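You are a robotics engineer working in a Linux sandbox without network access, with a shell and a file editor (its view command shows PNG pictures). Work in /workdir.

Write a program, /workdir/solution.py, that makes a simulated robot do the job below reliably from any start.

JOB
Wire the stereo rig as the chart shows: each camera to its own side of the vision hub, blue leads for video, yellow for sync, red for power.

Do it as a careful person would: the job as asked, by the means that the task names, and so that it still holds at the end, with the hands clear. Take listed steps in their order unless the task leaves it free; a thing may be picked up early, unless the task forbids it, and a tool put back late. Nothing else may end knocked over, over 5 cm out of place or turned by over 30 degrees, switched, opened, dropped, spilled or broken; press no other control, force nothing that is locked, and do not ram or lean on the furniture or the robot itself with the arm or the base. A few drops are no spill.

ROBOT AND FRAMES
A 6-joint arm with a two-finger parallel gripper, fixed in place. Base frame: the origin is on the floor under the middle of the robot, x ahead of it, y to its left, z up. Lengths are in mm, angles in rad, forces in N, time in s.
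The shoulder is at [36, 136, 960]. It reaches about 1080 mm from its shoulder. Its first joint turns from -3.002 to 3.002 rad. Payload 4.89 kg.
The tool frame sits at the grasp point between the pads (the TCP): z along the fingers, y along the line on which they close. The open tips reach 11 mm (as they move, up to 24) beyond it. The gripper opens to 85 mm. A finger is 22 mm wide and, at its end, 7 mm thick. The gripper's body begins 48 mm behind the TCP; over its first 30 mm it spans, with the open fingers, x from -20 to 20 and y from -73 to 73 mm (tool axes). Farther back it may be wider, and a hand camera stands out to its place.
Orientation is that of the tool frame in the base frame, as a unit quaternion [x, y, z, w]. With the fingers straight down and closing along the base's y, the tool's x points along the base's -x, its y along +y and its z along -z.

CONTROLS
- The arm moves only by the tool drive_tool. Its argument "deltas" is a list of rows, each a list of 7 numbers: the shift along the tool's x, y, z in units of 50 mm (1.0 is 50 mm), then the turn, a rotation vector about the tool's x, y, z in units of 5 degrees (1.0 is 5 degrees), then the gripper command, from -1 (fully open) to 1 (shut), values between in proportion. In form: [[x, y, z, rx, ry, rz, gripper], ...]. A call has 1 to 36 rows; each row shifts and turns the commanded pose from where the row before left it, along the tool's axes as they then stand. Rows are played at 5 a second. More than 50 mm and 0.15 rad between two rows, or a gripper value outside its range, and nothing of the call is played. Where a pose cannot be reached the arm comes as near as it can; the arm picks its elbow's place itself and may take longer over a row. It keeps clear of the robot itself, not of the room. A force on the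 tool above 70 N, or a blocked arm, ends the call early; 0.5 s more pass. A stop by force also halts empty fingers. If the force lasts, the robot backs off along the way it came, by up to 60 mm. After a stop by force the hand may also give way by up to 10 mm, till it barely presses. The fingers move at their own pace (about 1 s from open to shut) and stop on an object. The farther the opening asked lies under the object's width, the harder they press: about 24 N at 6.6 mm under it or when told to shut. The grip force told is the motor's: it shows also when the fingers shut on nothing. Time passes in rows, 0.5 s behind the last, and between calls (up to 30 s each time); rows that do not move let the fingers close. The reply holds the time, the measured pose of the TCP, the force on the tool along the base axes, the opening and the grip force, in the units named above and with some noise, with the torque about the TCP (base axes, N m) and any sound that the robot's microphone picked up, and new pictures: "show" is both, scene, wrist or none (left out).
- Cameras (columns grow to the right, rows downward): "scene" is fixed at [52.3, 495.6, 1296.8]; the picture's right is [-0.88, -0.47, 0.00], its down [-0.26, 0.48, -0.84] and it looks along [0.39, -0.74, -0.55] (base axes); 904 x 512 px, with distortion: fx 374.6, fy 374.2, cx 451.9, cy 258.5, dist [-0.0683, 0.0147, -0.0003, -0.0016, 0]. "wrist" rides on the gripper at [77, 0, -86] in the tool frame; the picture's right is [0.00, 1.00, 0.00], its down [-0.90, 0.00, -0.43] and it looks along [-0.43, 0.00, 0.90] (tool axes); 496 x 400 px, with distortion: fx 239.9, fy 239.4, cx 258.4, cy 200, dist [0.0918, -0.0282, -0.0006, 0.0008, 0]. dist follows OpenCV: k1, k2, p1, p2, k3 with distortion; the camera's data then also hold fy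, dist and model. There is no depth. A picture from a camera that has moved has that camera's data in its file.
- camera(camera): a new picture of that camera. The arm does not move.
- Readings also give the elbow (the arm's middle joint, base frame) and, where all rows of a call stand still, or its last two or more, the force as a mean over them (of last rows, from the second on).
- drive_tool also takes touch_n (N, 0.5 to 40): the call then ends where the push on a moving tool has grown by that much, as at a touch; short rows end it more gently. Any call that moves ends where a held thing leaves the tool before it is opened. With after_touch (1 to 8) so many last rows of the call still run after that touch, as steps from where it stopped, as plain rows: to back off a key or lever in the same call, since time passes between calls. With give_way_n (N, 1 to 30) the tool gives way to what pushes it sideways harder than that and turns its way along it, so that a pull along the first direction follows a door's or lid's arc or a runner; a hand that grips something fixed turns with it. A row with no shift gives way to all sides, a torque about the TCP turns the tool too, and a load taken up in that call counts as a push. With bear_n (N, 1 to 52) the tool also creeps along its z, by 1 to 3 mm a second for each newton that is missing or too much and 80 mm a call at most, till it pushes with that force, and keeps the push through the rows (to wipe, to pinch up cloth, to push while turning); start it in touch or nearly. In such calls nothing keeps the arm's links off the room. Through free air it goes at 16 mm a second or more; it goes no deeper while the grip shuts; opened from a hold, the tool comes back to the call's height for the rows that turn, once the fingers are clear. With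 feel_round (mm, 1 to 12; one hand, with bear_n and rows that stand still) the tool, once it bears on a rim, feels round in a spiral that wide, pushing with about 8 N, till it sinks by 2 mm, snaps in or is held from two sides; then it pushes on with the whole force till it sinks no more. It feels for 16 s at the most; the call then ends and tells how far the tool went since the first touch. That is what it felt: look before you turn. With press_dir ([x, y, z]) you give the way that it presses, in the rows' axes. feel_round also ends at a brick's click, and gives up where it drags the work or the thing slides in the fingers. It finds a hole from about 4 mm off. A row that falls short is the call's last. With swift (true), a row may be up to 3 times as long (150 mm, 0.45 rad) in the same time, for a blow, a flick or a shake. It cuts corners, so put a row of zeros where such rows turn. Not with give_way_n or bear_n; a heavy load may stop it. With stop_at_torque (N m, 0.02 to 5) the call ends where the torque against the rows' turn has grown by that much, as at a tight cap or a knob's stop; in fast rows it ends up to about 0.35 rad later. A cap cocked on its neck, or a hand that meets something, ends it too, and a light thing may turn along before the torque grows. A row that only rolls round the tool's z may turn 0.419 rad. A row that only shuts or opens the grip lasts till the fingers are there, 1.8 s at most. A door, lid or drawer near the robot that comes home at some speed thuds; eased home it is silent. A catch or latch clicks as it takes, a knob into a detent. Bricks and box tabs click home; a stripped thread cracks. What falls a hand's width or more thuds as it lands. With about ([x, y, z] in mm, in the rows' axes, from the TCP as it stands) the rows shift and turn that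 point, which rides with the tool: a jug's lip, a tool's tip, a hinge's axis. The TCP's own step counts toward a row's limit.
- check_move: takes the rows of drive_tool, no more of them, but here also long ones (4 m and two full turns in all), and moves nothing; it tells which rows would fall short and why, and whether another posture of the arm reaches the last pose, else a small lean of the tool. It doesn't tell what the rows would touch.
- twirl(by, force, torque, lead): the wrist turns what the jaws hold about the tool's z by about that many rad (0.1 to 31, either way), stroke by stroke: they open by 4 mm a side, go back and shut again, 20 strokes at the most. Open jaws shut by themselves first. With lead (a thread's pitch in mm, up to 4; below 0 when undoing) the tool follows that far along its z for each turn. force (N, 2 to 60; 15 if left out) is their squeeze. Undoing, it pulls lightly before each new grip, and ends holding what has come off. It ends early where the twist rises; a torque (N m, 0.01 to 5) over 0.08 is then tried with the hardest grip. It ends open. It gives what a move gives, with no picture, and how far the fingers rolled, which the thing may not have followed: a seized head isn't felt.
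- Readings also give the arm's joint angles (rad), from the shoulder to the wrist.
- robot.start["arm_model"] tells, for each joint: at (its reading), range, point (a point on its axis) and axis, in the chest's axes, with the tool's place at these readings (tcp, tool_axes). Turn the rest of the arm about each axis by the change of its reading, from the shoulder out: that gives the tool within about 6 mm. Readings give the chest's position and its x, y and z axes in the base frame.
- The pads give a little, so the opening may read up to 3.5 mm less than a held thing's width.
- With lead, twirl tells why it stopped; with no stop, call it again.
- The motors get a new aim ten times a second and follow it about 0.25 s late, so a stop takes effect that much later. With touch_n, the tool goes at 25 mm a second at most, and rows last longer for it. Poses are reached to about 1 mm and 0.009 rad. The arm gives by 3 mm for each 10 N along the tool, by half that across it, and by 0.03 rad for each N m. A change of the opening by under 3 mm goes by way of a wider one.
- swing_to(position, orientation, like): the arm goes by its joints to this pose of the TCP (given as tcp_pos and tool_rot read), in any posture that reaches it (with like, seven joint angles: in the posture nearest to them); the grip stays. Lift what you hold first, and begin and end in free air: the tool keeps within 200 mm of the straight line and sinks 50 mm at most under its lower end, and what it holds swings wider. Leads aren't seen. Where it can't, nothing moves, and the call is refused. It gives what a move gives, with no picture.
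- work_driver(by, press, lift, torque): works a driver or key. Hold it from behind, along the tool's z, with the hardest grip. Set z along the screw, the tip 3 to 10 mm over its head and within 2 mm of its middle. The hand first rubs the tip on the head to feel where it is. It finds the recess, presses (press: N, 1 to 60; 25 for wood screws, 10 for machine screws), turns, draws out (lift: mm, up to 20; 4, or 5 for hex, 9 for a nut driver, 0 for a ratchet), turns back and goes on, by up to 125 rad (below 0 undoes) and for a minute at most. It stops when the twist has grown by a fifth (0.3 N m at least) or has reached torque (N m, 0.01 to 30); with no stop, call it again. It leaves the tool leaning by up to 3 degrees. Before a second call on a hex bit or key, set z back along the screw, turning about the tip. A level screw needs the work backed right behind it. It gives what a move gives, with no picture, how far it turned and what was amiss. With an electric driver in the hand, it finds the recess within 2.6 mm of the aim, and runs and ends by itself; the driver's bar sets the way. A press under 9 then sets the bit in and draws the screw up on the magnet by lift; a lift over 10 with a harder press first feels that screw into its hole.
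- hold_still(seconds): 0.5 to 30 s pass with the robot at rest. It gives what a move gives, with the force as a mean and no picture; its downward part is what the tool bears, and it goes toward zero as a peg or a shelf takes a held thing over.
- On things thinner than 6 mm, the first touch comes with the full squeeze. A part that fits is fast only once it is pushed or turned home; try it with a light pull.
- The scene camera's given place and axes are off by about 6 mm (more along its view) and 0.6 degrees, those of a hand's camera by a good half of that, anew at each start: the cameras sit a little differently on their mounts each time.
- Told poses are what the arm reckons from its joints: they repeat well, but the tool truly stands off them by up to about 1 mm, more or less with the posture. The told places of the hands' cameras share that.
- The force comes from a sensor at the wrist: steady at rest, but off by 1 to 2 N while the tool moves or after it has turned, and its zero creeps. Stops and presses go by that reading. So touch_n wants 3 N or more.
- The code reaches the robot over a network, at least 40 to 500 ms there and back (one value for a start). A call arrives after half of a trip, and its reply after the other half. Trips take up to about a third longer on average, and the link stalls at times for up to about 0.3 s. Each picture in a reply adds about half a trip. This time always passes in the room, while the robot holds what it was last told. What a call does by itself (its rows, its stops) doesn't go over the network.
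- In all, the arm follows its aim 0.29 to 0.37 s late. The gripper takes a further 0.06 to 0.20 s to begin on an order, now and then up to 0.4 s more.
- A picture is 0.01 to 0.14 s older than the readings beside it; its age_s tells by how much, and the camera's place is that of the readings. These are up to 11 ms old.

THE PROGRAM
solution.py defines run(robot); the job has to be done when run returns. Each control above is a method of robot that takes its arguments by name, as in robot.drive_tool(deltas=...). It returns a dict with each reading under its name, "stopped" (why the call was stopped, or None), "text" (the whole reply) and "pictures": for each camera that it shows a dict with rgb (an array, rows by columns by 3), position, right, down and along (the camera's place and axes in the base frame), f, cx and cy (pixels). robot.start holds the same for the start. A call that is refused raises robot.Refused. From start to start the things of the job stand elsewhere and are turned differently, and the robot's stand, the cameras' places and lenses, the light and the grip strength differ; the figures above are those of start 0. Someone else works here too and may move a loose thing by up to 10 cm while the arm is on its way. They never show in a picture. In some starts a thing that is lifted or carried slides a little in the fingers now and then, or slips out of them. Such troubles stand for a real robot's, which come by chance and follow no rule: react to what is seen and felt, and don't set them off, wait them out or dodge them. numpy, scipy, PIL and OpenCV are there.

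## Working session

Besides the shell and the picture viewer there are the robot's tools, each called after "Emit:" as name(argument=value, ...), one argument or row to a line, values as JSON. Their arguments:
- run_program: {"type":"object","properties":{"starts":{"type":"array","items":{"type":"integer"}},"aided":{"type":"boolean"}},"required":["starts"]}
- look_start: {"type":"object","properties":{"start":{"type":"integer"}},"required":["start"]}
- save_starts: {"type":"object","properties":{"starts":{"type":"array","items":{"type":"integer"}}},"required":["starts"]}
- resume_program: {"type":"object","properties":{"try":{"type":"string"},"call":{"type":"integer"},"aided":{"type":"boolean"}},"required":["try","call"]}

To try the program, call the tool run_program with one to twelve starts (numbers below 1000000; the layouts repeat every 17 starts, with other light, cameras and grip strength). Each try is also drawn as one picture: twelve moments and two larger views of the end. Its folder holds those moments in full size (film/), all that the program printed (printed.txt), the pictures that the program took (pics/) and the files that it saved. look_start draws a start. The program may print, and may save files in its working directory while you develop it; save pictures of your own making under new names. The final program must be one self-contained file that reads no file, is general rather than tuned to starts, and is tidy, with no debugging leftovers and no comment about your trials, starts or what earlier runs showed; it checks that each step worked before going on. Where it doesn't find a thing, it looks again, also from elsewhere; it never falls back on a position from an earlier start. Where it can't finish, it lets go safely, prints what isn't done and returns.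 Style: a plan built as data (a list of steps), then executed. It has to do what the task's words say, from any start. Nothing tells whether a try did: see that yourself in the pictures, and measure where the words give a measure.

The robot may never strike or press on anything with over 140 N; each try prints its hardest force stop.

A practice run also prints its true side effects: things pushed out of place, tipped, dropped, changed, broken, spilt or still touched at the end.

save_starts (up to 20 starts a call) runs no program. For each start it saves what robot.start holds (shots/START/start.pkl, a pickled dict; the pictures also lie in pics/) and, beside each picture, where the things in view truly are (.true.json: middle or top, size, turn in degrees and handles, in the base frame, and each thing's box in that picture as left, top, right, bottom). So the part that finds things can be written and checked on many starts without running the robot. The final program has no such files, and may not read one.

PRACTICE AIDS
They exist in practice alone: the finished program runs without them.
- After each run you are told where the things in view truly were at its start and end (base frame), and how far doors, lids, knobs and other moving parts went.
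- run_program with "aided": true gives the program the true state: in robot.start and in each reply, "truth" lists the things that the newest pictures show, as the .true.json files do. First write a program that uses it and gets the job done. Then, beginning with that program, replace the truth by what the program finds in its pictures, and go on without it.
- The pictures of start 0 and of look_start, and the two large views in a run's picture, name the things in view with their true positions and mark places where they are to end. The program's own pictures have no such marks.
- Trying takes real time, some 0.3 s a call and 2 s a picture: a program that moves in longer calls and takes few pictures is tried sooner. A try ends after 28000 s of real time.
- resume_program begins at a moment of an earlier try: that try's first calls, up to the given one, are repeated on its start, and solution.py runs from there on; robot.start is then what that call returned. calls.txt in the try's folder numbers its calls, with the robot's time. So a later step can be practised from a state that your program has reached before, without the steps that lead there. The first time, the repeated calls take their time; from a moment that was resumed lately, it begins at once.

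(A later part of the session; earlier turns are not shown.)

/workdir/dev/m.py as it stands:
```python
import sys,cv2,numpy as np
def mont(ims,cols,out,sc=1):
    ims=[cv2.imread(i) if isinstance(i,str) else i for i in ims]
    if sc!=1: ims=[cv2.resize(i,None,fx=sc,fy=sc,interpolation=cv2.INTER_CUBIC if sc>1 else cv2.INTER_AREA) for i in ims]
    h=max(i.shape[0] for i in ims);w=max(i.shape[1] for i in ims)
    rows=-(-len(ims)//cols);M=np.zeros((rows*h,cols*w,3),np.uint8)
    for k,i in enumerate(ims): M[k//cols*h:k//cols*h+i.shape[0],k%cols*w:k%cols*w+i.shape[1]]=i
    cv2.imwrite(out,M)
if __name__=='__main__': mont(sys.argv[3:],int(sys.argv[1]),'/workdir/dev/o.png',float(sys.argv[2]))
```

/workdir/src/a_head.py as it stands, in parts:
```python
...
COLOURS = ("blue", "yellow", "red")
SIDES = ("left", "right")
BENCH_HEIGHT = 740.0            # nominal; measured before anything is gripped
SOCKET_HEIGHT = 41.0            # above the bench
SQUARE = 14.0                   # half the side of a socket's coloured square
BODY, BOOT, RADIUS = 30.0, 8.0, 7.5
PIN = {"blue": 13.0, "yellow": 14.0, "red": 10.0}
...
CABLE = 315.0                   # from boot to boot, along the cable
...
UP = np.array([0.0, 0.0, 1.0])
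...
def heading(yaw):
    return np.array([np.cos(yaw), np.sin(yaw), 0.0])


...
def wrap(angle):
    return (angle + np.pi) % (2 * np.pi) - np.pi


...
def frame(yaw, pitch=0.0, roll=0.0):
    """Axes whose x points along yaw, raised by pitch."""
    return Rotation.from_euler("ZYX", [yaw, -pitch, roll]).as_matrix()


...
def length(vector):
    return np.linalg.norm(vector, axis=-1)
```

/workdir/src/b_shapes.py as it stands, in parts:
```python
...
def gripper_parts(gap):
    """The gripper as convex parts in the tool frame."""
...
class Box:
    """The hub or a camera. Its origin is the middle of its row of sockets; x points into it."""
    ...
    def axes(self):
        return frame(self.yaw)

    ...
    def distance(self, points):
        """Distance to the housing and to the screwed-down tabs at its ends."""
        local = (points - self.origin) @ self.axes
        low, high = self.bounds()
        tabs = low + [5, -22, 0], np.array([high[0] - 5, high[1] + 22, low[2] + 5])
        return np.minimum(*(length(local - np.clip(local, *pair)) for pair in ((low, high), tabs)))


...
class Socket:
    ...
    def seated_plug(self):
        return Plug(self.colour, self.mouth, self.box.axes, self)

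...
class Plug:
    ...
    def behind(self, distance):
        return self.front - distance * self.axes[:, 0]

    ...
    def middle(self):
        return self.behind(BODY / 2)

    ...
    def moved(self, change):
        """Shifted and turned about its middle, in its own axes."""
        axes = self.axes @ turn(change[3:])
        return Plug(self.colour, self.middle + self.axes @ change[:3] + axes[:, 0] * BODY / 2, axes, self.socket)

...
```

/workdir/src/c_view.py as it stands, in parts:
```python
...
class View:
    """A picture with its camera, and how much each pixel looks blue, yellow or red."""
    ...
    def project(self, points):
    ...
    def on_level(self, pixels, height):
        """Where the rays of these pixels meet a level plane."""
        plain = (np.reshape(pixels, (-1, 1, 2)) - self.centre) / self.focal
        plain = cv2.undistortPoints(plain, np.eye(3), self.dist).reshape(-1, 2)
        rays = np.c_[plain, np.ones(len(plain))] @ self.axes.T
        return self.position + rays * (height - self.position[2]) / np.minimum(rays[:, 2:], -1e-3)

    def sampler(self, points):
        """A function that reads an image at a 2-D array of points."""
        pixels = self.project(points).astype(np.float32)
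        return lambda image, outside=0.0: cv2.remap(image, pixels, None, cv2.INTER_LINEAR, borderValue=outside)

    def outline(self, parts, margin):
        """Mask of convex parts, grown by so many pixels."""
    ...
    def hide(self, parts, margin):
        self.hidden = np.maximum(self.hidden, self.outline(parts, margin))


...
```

Emit:
run_program(
  starts=[0,1,5,7,16,26],
  aided=true,
)

```text
start 0: the program ran to its end; ended at 43 s after 16 calls; force stops 0; side effects: sr sync right lead is still touched; picture: runs/006_start0/film.png
truly, at the start (base frame, mm): yellow sync lead middle [563.0, 327.0, 743.0]; yellow sync plug middle [559.0, 156.0, 747.0], turned 179.0 degrees; yellow sync plug middle [567.0, 497.0, 747.0], turned -1.0 degrees; red power lead middle [634.0, 286.0, 743.0]; red power plug middle [629.0, 118.0, 747.0], turned 179.0 degrees; red power plug middle [637.0, 455.0, 747.0], turned -1.0 degrees; blue video lead middle [698.0, 366.0, 743.0]; blue video plug middle [749.0, 204.0, 747.0], turned -163.0 degrees; blue video plug middle [647.0, 528.0, 747.0], turned 17.0 degrees; blue video lead middle [638.0, -196.0, 743.0]; blue video plug middle [608.0, -28.0, 747.0], turned 10.0 degrees; blue video plug middle [668.0, -363.0, 747.0], turned -170.0 degrees; yellow sync lead middle [755.0, -163.0, 743.0]; yellow sync plug middle [752.0, 8.0, 747.0], turned 1.0 degrees; yellow sync plug middle [758.0, -333.0, 747.0], turned -179.0 degrees; red power lead middle [735.0, -45.0, 743.0]
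truly, at the end (base frame, mm): yellow sync lead middle [563.0, 327.0, 743.0]; yellow sync plug middle [559.0, 156.0, 747.0], turned 179.0 degrees; yellow sync plug middle [567.0, 497.0, 747.0], turned -1.0 degrees; red power lead middle [634.0, 286.0, 743.0]; red power plug middle [629.0, 118.0, 747.0], turned 179.0 degrees; red power plug middle [637.0, 455.0, 747.0], turned -1.0 degrees; blue video lead middle [698.0, 366.0, 743.0]; blue video plug middle [749.0, 204.0, 747.0], turned -163.0 degrees; blue video plug middle [647.0, 528.0, 747.0], turned 17.0 degrees; blue video lead middle [638.0, -196.0, 743.0]; blue video plug middle [608.0, -28.0, 747.0], turned 10.0 degrees; blue video plug middle [668.0, -363.0, 747.0], turned -170.0 degrees; yellow sync lead middle [755.0, -163.0, 743.0]; yellow sync plug middle [752.0, 7.0, 748.0], turned 1.0 degrees; yellow sync plug middle [758.0, -333.0, 747.0], turned -179.0 degrees; red power lead middle [735.0, -45.0, 743.0]
1.0 1.0
1.0 1.0
[12, 3, 3, 5, 2, 6, 5, 3, 3] 0.1 [-2.200e-01  2.115e-01  5.533e-01 -2.700e-03  5.900e-03  4.000e-04] [([779.4, 99.3, 780.8], np.float64(0.11)), ([779.1, 334.3, 780.8], np.float64(0.04)), ([779.7, -135.3, 780.8], np.float64(-0.12))]
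touch [770.7 -49.6 766.7] [-0.9 -0.2  1. ]

start 1: the program ran to its end; ended at 45 s after 16 calls; force stops 0; side effects: sr power right lead is still touched; picture: runs/006_start1/film.png
truly, at the start (base frame, mm): yellow sync lead middle [634.0, 236.0, 743.0]; yellow sync plug middle [616.0, 66.0, 747.0], turned 174.0 degrees; yellow sync plug middle [652.0, 405.0, 747.0], turned -6.0 degrees; red power lead middle [689.0, 308.0, 743.0]; red power plug middle [699.0, 140.0, 747.0], turned -177.0 degrees; red power plug middle [679.0, 476.0, 747.0], turned 3.0 degrees; blue video lead middle [781.0, 216.0, 743.0]; blue video plug middle [774.0, 46.0, 747.0], turned 174.0 degrees; blue video plug middle [810.0, 384.0, 747.0], turned -6.0 degrees; blue video lead middle [630.0, -177.0, 743.0]; blue video plug middle [612.0, -8.0, 747.0], turned 6.0 degrees; blue video plug middle [647.0, -346.0, 747.0], turned -174.0 degrees; yellow sync lead middle [694.0, -149.0, 743.0]; yellow sync plug middle [695.0, 21.0, 747.0], turned 0.0 degrees; yellow sync plug middle [693.0, -320.0, 747.0], turned 180.0 degrees; red power lead middle [790.0, -47.0, 743.0]
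truly, at the end (base frame, mm): yellow sync lead middle [634.0, 236.0, 743.0]; yellow sync plug middle [616.0, 66.0, 747.0], turned 174.0 degrees; yellow sync plug middle [652.0, 405.0, 747.0], turned -6.0 degrees; red power lead middle [689.0, 308.0, 743.0]; red power plug middle [699.0, 140.0, 747.0], turned -177.0 degrees; red power plug middle [679.0, 476.0, 747.0], turned 3.0 degrees; blue video lead middle [781.0, 216.0, 743.0]; blue video plug middle [774.0, 46.0, 747.0], turned 174.0 degrees; blue video plug middle [810.0, 384.0, 747.0], turned -6.0 degrees; blue video lead middle [630.0, -177.0, 743.0]; blue video plug middle [612.0, -8.0, 747.0], turned 6.0 degrees; blue video plug middle [647.0, -346.0, 747.0], turned -174.0 degrees; yellow sync lead middle [694.0, -149.0, 743.0]; yellow sync plug middle [695.0, 21.0, 747.0], turned 0.0 degrees; yellow sync plug middle [693.0, -320.0, 747.0], turned 180.0 degrees; red power lead middle [790.0, -47.0, 743.0]
1.0 1.0
1.0 1.0
[12, 3, 3, 5, 2, 6, 5, 3, 3] 0.1 [-1.5819e+00  2.4018e+00  1.8807e+00 -2.6000e-03  1.6000e-03 -1.1000e-03] [([830.1, 49.9, 781.1], np.float64(-0.09)), ([830.4, 284.8, 781.1], np.float64(-0.09)), ([829.9, -184.9, 781.1], np.float64(-0.3))]
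touch [819.6 -97.5 767.7] [-1.1  1.1  1.2]

start 5: the program ran to its end; ended at 39 s after 16 calls; force stops 0; side effects: sr power right lead is still touched; picture: runs/006_start5/film.png
truly, at the start (base frame, mm): yellow sync lead middle [210.0, 798.0, 743.0]; yellow sync plug middle [350.0, 700.0, 747.0], turned -125.0 degrees; yellow sync plug middle [70.0, 895.0, 747.0], turned 55.0 degrees; red power lead middle [218.0, 640.0, 743.0]; red power plug middle [356.0, 544.0, 747.0], turned -125.0 degrees; red power plug middle [80.0, 736.0, 747.0], turned 55.0 degrees; blue video lead middle [259.0, 764.0, 744.0]; blue video plug middle [345.0, 618.0, 747.0], turned -149.0 degrees; blue video plug middle [171.0, 910.0, 747.0], turned 31.0 degrees; blue video lead middle [555.0, 312.0, 743.0]; blue video plug middle [423.0, 418.0, 747.0], turned 51.0 degrees; blue video plug middle [688.0, 205.0, 747.0], turned -129.0 degrees; yellow sync lead middle [452.0, 426.0, 743.0]; yellow sync plug middle [305.0, 513.0, 747.0], turned 57.0 degrees; yellow sync plug middle [590.0, 326.0, 747.0], turned -123.0 degrees; red power lead middle [635.0, 456.0, 743.0]
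truly, at the end (base frame, mm): yellow sync lead middle [210.0, 798.0, 743.0]; yellow sync plug middle [350.0, 700.0, 747.0], turned -125.0 degrees; red power lead middle [218.0, 640.0, 743.0]; red power plug middle [356.0, 544.0, 747.0], turned -125.0 degrees; red power plug middle [80.0, 736.0, 747.0], turned 55.0 degrees; blue video lead middle [259.0, 764.0, 744.0]; blue video plug middle [345.0, 618.0, 747.0], turned -149.0 degrees; blue video plug middle [171.0, 910.0, 747.0], turned 31.0 degrees; blue video lead middle [555.0, 312.0, 743.0]; blue video plug middle [423.0, 418.0, 747.0], turned 51.0 degrees; blue video plug middle [688.0, 205.0, 747.0], turned -129.0 degrees; yellow sync lead middle [452.0, 426.0, 743.0]; yellow sync plug middle [305.0, 513.0, 747.0], turned 57.0 degrees; yellow sync plug middle [590.0, 326.0, 747.0], turned -123.0 degrees; red power lead middle [635.0, 456.0, 743.0]; red power plug middle [506.0, 564.0, 747.0], turned 56.0 degrees
0.99 1.0
0.99 1.0
[12, 3, 3, 5, 2, 6, 5, 3, 3] 0.11 [-1.8443e+00  3.1469e+00  2.1800e-01 -8.1000e-03  1.7000e-03 -5.4000e-03] [([481.3, 622.6, 780.8], np.float64(45.08)), ([314.7, 788.6, 780.8], np.float64(45.1)), ([647.5, 456.5, 780.8], np.float64(44.99))]
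touch [578.2 510.8 767.1] [0.1 0.1 1.1]

start 7: the program ran to its end; ended at 47 s after 16 calls; force stops 0; side effects: none; picture: runs/006_start7/film.png
truly, at the start (base frame, mm): yellow sync lead middle [683.0, 275.0, 748.0]; yellow sync plug middle [715.0, 106.0, 747.0], turned -174.0 degrees; yellow sync plug middle [676.0, 442.0, 747.0], turned 8.0 degrees; red power lead middle [684.0, 212.0, 744.0]; red power plug middle [662.0, 46.0, 747.0], turned 179.0 degrees; red power plug middle [721.0, 375.0, 747.0], turned -14.0 degrees; blue video lead middle [709.0, 195.0, 743.0]; blue video plug middle [734.0, 29.0, 747.0], turned -172.0 degrees; blue video plug middle [681.0, 360.0, 747.0], turned 10.0 degrees; blue video lead middle [683.0, -245.0, 743.0]; blue video plug middle [682.0, -75.0, 747.0], turned 0.0 degrees; blue video plug middle [684.0, -415.0, 747.0], turned -180.0 degrees; yellow sync lead middle [743.0, -254.0, 743.0]; yellow sync plug middle [753.0, -84.0, 747.0], turned -3.0 degrees; yellow sync plug middle [733.0, -424.0, 747.0], turned 177.0 degrees; red power lead middle [865.0, -208.0, 743.0]
truly, at the end (base frame, mm): yellow sync lead middle [683.0, 275.0, 748.0]; yellow sync plug middle [715.0, 106.0, 747.0], turned -174.0 degrees; yellow sync plug middle [676.0, 442.0, 747.0], turned 8.0 degrees; red power lead middle [684.0, 212.0, 744.0]; red power plug middle [662.0, 46.0, 747.0], turned 179.0 degrees; red power plug middle [721.0, 375.0, 747.0], turned -14.0 degrees; blue video lead middle [709.0, 195.0, 743.0]; blue video plug middle [734.0, 29.0, 747.0], turned -172.0 degrees; blue video plug middle [681.0, 360.0, 747.0], turned 10.0 degrees; blue video lead middle [683.0, -245.0, 743.0]; blue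 video plug middle [682.0, -75.0, 747.0], turned 0.0 degrees; blue video plug middle [684.0, -415.0, 747.0], turned -180.0 degrees; yellow sync lead middle [743.0, -254.0, 743.0]; yellow sync plug middle [753.0, -84.0, 747.0], turned -3.0 degrees; yellow sync plug middle [733.0, -424.0, 747.0], turned 177.0 degrees; red power lead middle [865.0, -208.0, 743.0]
1.0 1.0
1.0 1.0
[12, 3, 3, 5, 2, 6, 5, 3, 3] 0.11 [-3.2570e-01  5.9970e-01  3.4112e+00 -4.5000e-03 -5.0000e-04 -1.7000e-03] [([879.5, -1.8, 781.5], np.float64(0.21)), ([879.3, 233.3, 781.5], np.float64(0.07)), ([880.0, -236.7, 781.5], np.float64(-0.0))]
touch [ 870.9 -149.6  764.6] [-0.2 -0.3  0.8]

start 16: the program ran to its end; ended at 45 s after 16 calls; force stops 0; side effects: none; picture: runs/006_start16/film.png
truly, at the start (base frame, mm): yellow sync lead middle [689.0, 395.0, 743.0]; yellow sync plug middle [672.0, 225.0, 747.0], turned 175.0 degrees; yellow sync plug middle [705.0, 565.0, 747.0], turned -5.0 degrees; red power lead middle [855.0, 456.0, 743.0]; red power plug middle [866.0, 287.0, 747.0], turned 180.0 degrees; red power plug middle [867.0, 623.0, 747.0], turned 0.0 degrees; blue video lead middle [858.0, 282.0, 743.0]; blue video plug middle [851.0, 112.0, 747.0], turned 178.0 degrees; blue video plug middle [864.0, 452.0, 747.0], turned -2.0 degrees; blue video lead middle [692.0, -115.0, 744.0]; blue video plug middle [680.0, 50.0, 748.0], turned 1.0 degrees; blue video plug middle [681.0, -290.0, 747.0], turned -180.0 degrees; yellow sync lead middle [755.0, -39.0, 743.0]; yellow sync plug middle [759.0, 131.0, 747.0], turned -1.0 degrees; yellow sync plug middle [751.0, -210.0, 747.0], turned 179.0 degrees; red power lead middle [703.0, 42.0, 743.0]
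truly, at the end (base frame, mm): yellow sync lead middle [689.0, 395.0, 743.0]; yellow sync plug middle [672.0, 225.0, 747.0], turned 175.0 degrees; yellow sync plug middle [705.0, 565.0, 747.0], turned -5.0 degrees; red power lead middle [855.0, 456.0, 743.0]; red power plug middle [866.0, 287.0, 747.0], turned 180.0 degrees; red power plug middle [867.0, 623.0, 747.0], turned 0.0 degrees; blue video lead middle [858.0, 282.0, 743.0]; blue video plug middle [851.0, 112.0, 747.0], turned 178.0 degrees; blue video plug middle [864.0, 452.0, 747.0], turned -2.0 degrees; blue video lead middle [692.0, -115.0, 744.0]; blue video plug middle [680.0, 50.0, 748.0], turned 1.0 degrees; yellow sync lead middle [755.0, -39.0, 743.0]; yellow sync plug middle [759.0, 131.0, 747.0], turned -1.0 degrees; yellow sync plug middle [751.0, -210.0, 747.0], turned 179.0 degrees; red power lead middle [703.0, 42.0, 743.0]; red power plug middle [721.0, 209.0, 747.0], turned -6.0 degrees
0.74 1.0
0.74 1.0
[12, 3, 3, 5, 2, 6, 5, 3, 3] 0.11 [ 2.0260e-01 -2.6945e+00  7.6177e+00  1.7000e-03  2.0000e-04 -4.1000e-03] [([880.9, 148.6, 783.3], np.float64(-0.23)), ([881.8, 383.7, 783.3], np.float64(-0.33)), ([880.2, -86.1, 783.3], np.float64(-0.25))]
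touch [870.8   1.  766.5] [-0.1 -0.8  0.3]

start 26: the program ran to its end; ended at 40 s after 16 calls; force stops 0; side effects: none; picture: runs/006_start26/film.png
truly, at the start (base frame, mm): yellow sync lead middle [676.0, 389.0, 743.0]; yellow sync plug middle [656.0, 220.0, 747.0], turned 173.0 degrees; yellow sync plug middle [695.0, 559.0, 747.0], turned -7.0 degrees; red power lead middle [758.0, 385.0, 743.0]; red power plug middle [699.0, 227.0, 747.0], turned 160.0 degrees; red power plug middle [815.0, 543.0, 747.0], turned -20.0 degrees; blue video lead middle [843.0, 361.0, 744.0]; blue video plug middle [811.0, 193.0, 747.0], turned 164.0 degrees; blue video plug middle [908.0, 519.0, 747.0], turned -16.0 degrees; blue video lead middle [635.0, -21.0, 743.0]; blue video plug middle [617.0, 148.0, 747.0], turned 6.0 degrees; blue video plug middle [653.0, -190.0, 747.0], turned -174.0 degrees; yellow sync lead middle [801.0, -74.0, 743.0]; yellow sync plug middle [784.0, 95.0, 747.0], turned 6.0 degrees; yellow sync plug middle [818.0, -244.0, 747.0], turned -174.0 degrees; red power lead middle [777.0, -170.0, 743.0]
truly, at the end (base frame, mm): yellow sync lead middle [676.0, 389.0, 743.0]; yellow sync plug middle [656.0, 220.0, 747.0], turned 173.0 degrees; yellow sync plug middle [695.0, 559.0, 747.0], turned -7.0 degrees; red power lead middle [758.0, 385.0, 743.0]; red power plug middle [699.0, 227.0, 747.0], turned 160.0 degrees; red power plug middle [815.0, 543.0, 747.0], turned -20.0 degrees; blue video lead middle [843.0, 361.0, 744.0]; blue video plug middle [811.0, 193.0, 747.0], turned 164.0 degrees; blue video plug middle [908.0, 519.0, 747.0], turned -16.0 degrees; blue video lead middle [635.0, -21.0, 743.0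]; blue video plug middle [617.0, 148.0, 747.0], turned 6.0 degrees; blue video plug middle [653.0, -190.0, 747.0], turned -174.0 degrees; yellow sync lead middle [801.0, -74.0, 743.0]; yellow sync plug middle [784.0, 95.0, 747.0], turned 6.0 degrees; yellow sync plug middle [818.0, -244.0, 747.0], turned -174.0 degrees; red power lead middle [777.0, -170.0, 743.0]
1.0 1.0
1.0 1.0
[12, 3, 3, 5, 2, 6, 5, 3, 3] 0.08 [ 1.608  -2.0533  2.9529 -0.0045 -0.0085 -0.003 ] [([830.0, 99.7, 779.8], np.float64(0.12)), ([829.6, 334.8, 779.8], np.float64(0.08)), ([830.0, -135.1, 779.8], np.float64(-0.01))]
touch [820.4 -47.5 763.4] [-0.7  0.   1.2]
```

```bash
cd /workdir
sed -i 's/^SOCKET_HEIGHT = 41.0 /SOCKET_HEIGHT = 40.8 /' src/a_head.py
cat > src/d_map.py <<'E'
# ---------------------------------------------------------------- plugs and leads in the pictures

def outline_distance(view, parts, pixels):
    """Signed distance, in pixels, to the outline of convex parts."""
    distances = []
    for part in parts:
        corners = view.project(part)
        hull = corners[cv2.convexHull(corners.astype(np.float32), returnPoints=False).ravel()]
        edges = np.roll(hull, -1, axis=0) - hull
        normals = np.c_[edges[:, 1], -edges[:, 0]] / np.maximum(length(edges), 1e-9)[:, None]
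        distances.append((pixels @ normals.T - (hull * normals).sum(axis=1)).max(axis=1))
    return np.min(distances, axis=0)


def fit_plug(plug, views, spread, rounds=(1.6, 0.6)):
    """Fit a plug's outline to the pictures. Gives the plug and the share of its outline that is off.

    spread tells how far it may shift and turn along its own axes; a zero holds that value fixed.
    """
    spread = np.array(spread, float)
    free = spread > 0
    change, off = np.zeros(6), 1.0
    for blur in rounds:
        evidence = []
        for view in views:
            parts = plug.moved(change).parts()
            corners = view.project(np.vstack(parts))
            low = np.maximum(corners.min(axis=0) - 8, 0).astype(int)
            high = np.minimum(corners.max(axis=0) + 9, view.size).astype(int)
            if (high <= low).any():
                continue
            pixels = np.mgrid[low[0]:high[0], low[1]:high[1]].reshape(2, -1).T
            keep = np.abs(outline_distance(view, parts[:1], pixels)) < 1.5 + 3 * blur
            pixels = pixels[keep & (view.hidden[pixels[:, 1], pixels[:, 0]] < 0.5)]
            own = view.soft[plug.colour][pixels[:, 1], pixels[:, 0]]
            others = sum(view.soft[colour][pixels[:, 1], pixels[:, 0]] for colour in COLOURS) - own
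            evidence.append((view, pixels[others < 0.3], own[others < 0.3]))
        if sum(len(own) for _, _, own in evidence) < 40:
            return plug, 1.0

        def misfit(values):
            change[free] = values
            parts = plug.moved(change).parts()
            return np.concatenate([values / spread[free]] + [
                0.5 - 0.5 * np.tanh(outline_distance(view, parts, pixels) / blur) - own
                for view, pixels, own in evidence])

        best = least_squares(misfit, change[free], x_scale=spread[free], loss="soft_l1", f_scale=0.5,
                             max_nfev=20, ftol=1e-4).x
        off = float(np.mean(np.abs(misfit(best)[free.sum():]) > 0.7))
    return plug.moved(change), off


def spot_plugs(view, colour, level, zone):
    """Rough poses of the plugs that lie on the bench in this picture, with scores up to 1."""
    own = view.soft[colour] * (1 - view.hidden)
    thickness = cv2.distanceTransform((own > 0.5).astype(np.uint8), cv2.DIST_L2, 5)
    rows, columns = np.nonzero((thickness > 2.5) & (thickness >= ndimage.maximum_filter(thickness, 3) - 0.5))
    if not len(rows):
        return []
    spots = view.on_level(np.c_[columns, rows], level + RADIUS)
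    scale = (spots - view.position) @ view.axes[:, 2] / view.focal[0]
    spots = spots[(thickness[rows, columns] * scale > 5.5) & zone(spots)]
    spots = spots[np.unique(np.round(spots / 1.5), axis=0, return_index=True)[1]][:4000]
    if not len(spots):
        return []
    body = [(x, y, 0) for x in (-12, -6, 0, 6, 12) for y in (-5, 0, 5)]
    cord = [(x, 0, 0) for x in (-20, -23, -26, -29, -32)]
    around = [(x, y, 0) for x in (-10, 0, 10) for y in (-14, 14)] + [(-25, y, 0) for y in (-8, 8)]
    ahead = [(x, y, 0) for x in (23, 27) for y in (-3, 0, 3)]
    yaws = np.radians(np.arange(0, 360, 5))
    scores = np.array([sum(weight * view.sampler(spots[:, None] + np.array(samples) @ frame(yaw).T)(own).mean(axis=1)
                           for samples, weight in ((body, 0.7), (cord, 0.3), (around, -0.3), (ahead, -0.2)))
                       for yaw in yaws])
    found = []
    for index in np.argsort(-scores.max(axis=0)):
        score, yaw = scores[:, index].max(), yaws[scores[:, index].argmax()]
        taken = any((np.abs((spots[index] - plug.middle) @ plug.axes)[:2] < (28, 12)).all() for plug, _ in found)
        if score > 0.6 and not taken:
            found.append((Plug(colour, spots[index] + heading(yaw) * BODY / 2, frame(yaw)), score))
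    return found[:7]


@dataclass(eq=False)
class Lead:
    """Two plugs, loose or seated, and the cable's course from the first to the second."""
    colour: str
    ends: list
    course: np.ndarray
    side: str = None

    def mate(self, plug):
        return self.ends[1] if plug is self.ends[0] else self.ends[0]

    def course_from(self, plug):
        return self.course if plug is self.ends[0] else self.course[::-1]


class Rig:
    """The three boxes with their sockets, and the bench in front of them."""

    def __init__(self, boxes):
        self.boxes = boxes
        self.hub = boxes[0]
        self.sockets = [Socket(box, *entry) for box in boxes for entry in box.layout]

    @property
    def level(self):
        return self.hub.origin[2] - SOCKET_HEIGHT

    def local(self, points):
        """(into the boxes, to the left, above the bench) from the hub's middle."""
        return (points - self.hub.origin) @ self.hub.axes + SOCKET_HEIGHT * UP

    def place(self, local):
        return self.hub.origin + (np.asarray(local, float) - SOCKET_HEIGHT * UP) @ self.hub.axes.T

    def in_front(self, points):
        local = self.local(points)
        return (local[..., 0] > -430) & (local[..., 0] < np.where(np.abs(local[..., 1]) < 310, 55, 150)) \
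            & (np.abs(local[..., 1]) < 660)

    def pair(self, side, colour):
        """The hub's socket and the camera's socket that one lead joins."""
        return [socket for socket in self.sockets if (socket.side, socket.colour) == (side, colour)]

    def seated(self):
        return [socket.seated_plug() for socket in self.sockets if socket.filled]

    def mask(self, view):
        """Hide the boxes and the seated plugs, whose colours are not those of loose leads."""
        view.hide([box.corners() for box in self.boxes], 0)
        view.hide([plug.parts()[0] for plug in self.seated()], 2)
        return view

    def clearance(self, points):
        """The least distance from these points to a box or a seated plug."""
        distances = [box.distance(points).min() for box in self.boxes]
        for plug in self.seated():
            local = (points - plug.front) @ plug.axes
            local[:, 0] -= np.clip(local[:, 0], -BODY - BOOT - 20, 0)
            distances.append(length(local).min() - RADIUS)
        return min(distances)


class Survey:
    """What lies on the bench, from a few pictures taken from above."""
    CELL = 2.0

    def __init__(self, rig, views):
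        self.rig = rig
        ahead, left = np.meshgrid(np.arange(-430, 150, self.CELL), np.arange(-660, 660, self.CELL), indexing="ij")
        self.cells = rig.place(np.dstack([ahead, left, np.full(ahead.shape, 3.0)]))
        self.zone = rig.in_front(self.cells)
        self.slant = np.full(ahead.shape, np.inf)                # of the best look at each cell
        self.best = {colour: np.zeros(ahead.shape, np.float32) for colour in COLOURS}
        self.any = {colour: np.zeros(ahead.shape, np.float32) for colour in COLOURS}
        self.plugs = []
        sighted = sorted((entry for view in views for entry in self.sight_plugs(view)), key=lambda entry: entry[0])
        for _, plug in sighted:
            room = 4 - sum(other.colour == plug.colour for other in self.plugs + rig.seated())
            if room > 0 and not any(other.colour == plug.colour and length(other.middle - plug.middle) < 13
                                    for other in self.plugs):
                self.plugs.append(plug)
        for view in views:
            self.add(view)
        self.leads = [lead for colour in COLOURS for lead in self.trace(colour)]

    def sight_plugs(self, view):
        for colour in COLOURS:
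            for rough, score in spot_plugs(view, colour, self.rig.level, self.rig.in_front):
                plug, off = fit_plug(rough, [view], [6, 6, 0, 0, 0, 0.3], rounds=(0.8,))
                covered = view.sampler(plug.parts()[0][None])(view.hidden, 1.0).mean()
                if off < 0.22 and covered < 0.4:
                    yield off + covered - 0.3 * score + length(plug.middle - view.position) / 3000, plug

    def add(self, view):
        """Enter the cables that a picture shows; the plugs' bodies are left out."""
        read = view.sampler(self.cells)
        seen = self.zone & (read(view.hidden, 1.0) < 0.5)
        sight = self.cells - view.position
        slant = length(sight[..., :2]) / -sight[..., 2] - sight[..., 2] / 400
        better = seen & (slant <= self.slant)
        self.slant[better] = slant[better]
        for colour in COLOURS:
            bodies = view.outline([plug.parts()[0] for plug in self.plugs if plug.colour == colour], 2)
            self.any[colour] = np.maximum(self.any[colour], read(view.soft[colour]) * seen)
            self.best[colour][better] = read(view.soft[colour] * (1 - bodies))[better]

    def cell_of(self, point):
        index = np.round((self.rig.local(point)[:2] - (-430, -660)) / self.CELL).astype(int)
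        return tuple(np.clip(index, 0, np.array(self.zone.shape) - 1))

    def trace(self, colour):
        """Pair up the plugs of one colour by following the cables between them."""
        ends = [plug for plug in self.plugs if plug.colour == colour]
        for side in SIDES:
            filled = [socket for socket in self.rig.pair(side, colour) if socket.filled]
            if len(filled) == 1:
                ends.append(filled[0].seated_plug())
        if len(ends) < 2:
            return []
        own = np.clip(self.any[colour] / 0.5, 0, 1)
        covered = np.isinf(self.slant) | ndimage.binary_dilation(
            sum(self.any[other] for other in COLOURS if other != colour) > 0.3)
        toll = 1 + (1 - own) * np.where(covered, 2.0, 12.0)
        near = own > 0.5
        for end in ends:
            near[self.cell_of(end.tail)] = True
        near = ndimage.distance_transform_edt(~near) * self.CELL < 40
        node = np.full(near.shape, -1)
        node[near] = np.arange(near.sum())
        links = []
        for step in ((0, 1), (1, 0), (1, 1), (1, -1)):
            beside, toll_beside = (np.roll(grid, step, (0, 1)) for grid in (node, toll))
            both = near & (beside >= 0)
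            both[[0, -1]] = both[:, [0, -1]] = False
            links.append(((toll + toll_beside)[both] * np.hypot(*step) * self.CELL / 2, node[both], beside[both]))
        weights, starts, stops = (np.concatenate(column) for column in zip(*links))
        tails = [node[self.cell_of(end.tail)] for end in ends]
        totals, previous = dijkstra(sparse.csr_matrix((weights, (starts, stops)), shape=(near.sum(),) * 2),
                                    directed=False, indices=tails, return_predecessors=True)
        points, options = self.cells[near], {}
        for i in range(len(ends)):
            for j in range(i):
                if np.isinf(totals[i, tails[j]]) or (ends[i].socket and ends[j].socket):
                    continue
                nodes = [tails[j]]
                while nodes[-1] != tails[i]:
                    nodes.append(previous[i, nodes[-1]])
                course = ndimage.gaussian_filter1d(points[nodes], 2.0, axis=0, mode="nearest")
                gaps = totals[i, tails[j]] - length(np.diff(points[nodes], axis=0)).sum()
                doubt = gaps + 4 * max(0.0, abs(length(np.diff(course, axis=0)).sum() - CABLE) - 25)
                if doubt < 700:
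                    options[i, j] = 700 - doubt, Lead(colour, [ends[j], ends[i]], course)
        choices = [[pair] for pair in options] + [[a, b] for a in options for b in options if len({*a, *b}) == 4]
        chosen = max(choices, key=lambda pairs: sum(options[pair][0] for pair in pairs), default=[])
        return [options[pair][1] for pair in chosen]

    def clutter(self, near, reach, but=None):
        """Points that cables and plugs take up around a place, and which of them are on cables of which colour."""
        row, column = self.cell_of(near)
        span = int(reach / self.CELL)
        window = np.s_[max(row - span, 0):row + span + 1, max(column - span, 0):column + span + 1]
        groups = {colour: self.cells[window][self.best[colour][window] > 0.45] for colour in COLOURS}
        shape = np.array([(x, y, 0) for x in range(-30, 1, 2) for y in (-7.5, -5, -2.5, 0, 2.5, 5, 7.5)]
                         + [(x, y, 0) for x in range(2, 14, 2) for y in (-3, 0, 3)])
        groups["plugs"] = np.vstack([np.zeros((0, 3))] + [
            plug.front + shape @ plug.axes.T for plug in self.plugs
            if plug is not but and length(plug.middle - near) < reach + 30])
        return groups


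E
cat > dev/lib.py <<'E'
import pickle,json,glob,time,sys
for f in sorted(glob.glob('/workdir/src/*.py')): exec(compile(open(f).read(),f,'exec'))
sys.path.insert(0,'/workdir/dev')
from m import mont
def things(r):
    t=r.get('truth',[]); return t['things'] if isinstance(t,dict) else t
def true_plugs(T):
    out=[]
    for t in T:
        if 'plug' in t['name']:
            c=t['name'].split()[0]; y=np.radians(t['yaw']+90)
            out.append(Plug(c,np.array(t['centre'])+heading(y)*((38-PIN[c])/2),frame(y)))
    return out
def draw(sv,views,sc=2):
    im=np.zeros(sv.zone.shape+(3,),np.float32); best=np.full(sv.zone.shape,np.inf)
    cells=cv2.resize(sv.cells,None,fx=sc,fy=sc);im=np.zeros(cells.shape,np.float32); best=np.full(cells.shape[:2],np.inf)
    for v in views:
        rd=v.sampler(cells); s=cells-v.position; sl=length(s[...,:2])/-s[...,2]-s[...,2]/400+10*(rd(v.hidden,1.)>.5)+100*(rd(v.hidden*0,1.)>0); b=sl<best; best[b]=sl[b]; im[b]=rd(v.rgb)[b]
    im=np.ascontiguousarray(np.clip(im[::-1,::-1,::-1],0,255).astype(np.uint8)); H,W=im.shape[:2]
    def px(p):
        l=sv.rig.local(p); return (int(W-1-(l[1]+660+1)/2*sc),int(H-1-(l[0]+430+1)/2*sc))
    for p in sv.plugs: cv2.arrowedLine(im,px(p.behind(30)),px(p.behind(-15)),(0,0,0),1)
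    for l in sv.leads:
        for q in l.course[::4]: cv2.circle(im,px(q),1,(255,255,255) if l.colour!='yellow' else (0,0,0),-1)
    return im,px
E
cat > dev/t3.py <<'E'
exec(open('/workdir/dev/lib.py').read())
ims=[]
for f in sorted(glob.glob('runs/006_*/log.pkl')):
    log,mount,boxes=pickle.load(open(f,'rb')); rig=Rig([Box(*b) for b in boxes])
    def mk(r):
        v=View(r['pictures']['wrist'],mount); R=Rotation.from_quat(r['tool_rot']).as_matrix()
        v.hide([r['tcp_pos']+p@R.T for p in gripper_parts(85)],1); v.hidden[364:]=1; return rig.mask(v)
    T=true_plugs({(t['name'],*t['centre']):t for r in log['sur'] for t in things(r)}.values())
    for idx in ((0,2,4),(1,3)):
        vs=[mk(log['sur'][i]) for i in idx]; t=time.time(); sv=Survey(rig,vs); t=time.time()-t
        E=[]
        for p in sv.plugs:
            q=min((q for q in T if q.colour==p.colour),key=lambda q:length(q.middle-p.middle)); E.append([*((p.front-q.front)@q.axes)[:2],np.degrees(wrap(p.yaw-q.yaw))])
        print(f[9:16],len(T),len(sv.plugs),round(t,1),np.mean(E,0).round(1),np.abs(E).max(0).round(1),[(int(length(l.ends[0].tail-l.ends[1].tail)),int(length(np.diff(l.course,axis=0)).sum())) for l in sv.leads])
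        if len(idx)==3: ims.append(draw(sv,vs)[0][60:-40])
mont(ims,2,'dev/o.png',.72)
E
python3 dev/t3.py
```

```text
start0/ 10 11 0.5 [ 27.4  19.8 -16.2] [330.8 109.3 179.8] [(290, 307), (290, 312), (289, 306), (289, 310), (288, 309)]
start0/ 10 12 0.4 [25.3 18.3 15. ] [331.1 109.5 179.4] [(290, 308), (291, 314), (290, 306), (290, 306), (290, 311), (290, 309)]
start1/ 10 12 0.5 [29.4 13.7 15. ] [359.6  84.5 179.4] [(286, 303), (288, 309), (289, 305), (289, 306), (288, 307), (288, 306)]
start1/ 10 12 0.4 [30.4 13.6 15. ] [360.5  84.2 179.4] [(288, 307), (289, 313), (291, 307), (290, 307), (290, 314), (287, 307)]
start16 10 11 0.5 [ 42.1 -30.5  14.8] [412.8 181.9 174. ] [(289, 307), (288, 309), (290, 304), (289, 304), (289, 308)]
start16 10 12 0.4 [ 39.4 -27.8  13.8] [413.6 182.7 174.1] [(289, 305), (290, 313), (290, 306), (291, 305), (288, 306), (290, 315)]
start26 10 11 0.5 [ 61.1  38.5 -12.1] [501.9 281.3 156.5] [(287, 305), (290, 317), (291, 307), (289, 304), (288, 306)]
start26 10 11 0.4 [ 60.7  38.5 -12. ] [501.9 281.4 156.8] [(282, 301), (290, 304), (291, 306), (290, 309), (290, 310)]
start5/ 10 11 0.5 [ 49.   19.4 -15.7] [448.7 108.4 179.3] [(290, 307), (290, 306), (291, 306), (289, 310), (288, 305)]
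start5/ 10 11 0.4 [  8.1   9.3 -16.2] [ 82.9 102.9 178.9] [(289, 307), (290, 310), (289, 305), (290, 302), (289, 311)]
start7/ 10 12 0.5 [ 39.6  36.7 -12.8] [415.  259.8 167.7] [(287, 306), (284, 313), (289, 304), (288, 308), (286, 307), (288, 307)]
start7/ 10 11 0.4 [  5.8  16.6 -15.1] [ 58.2 180.6 167.1] [(289, 308), (285, 312), (290, 304), (288, 307), (286, 309)]
```

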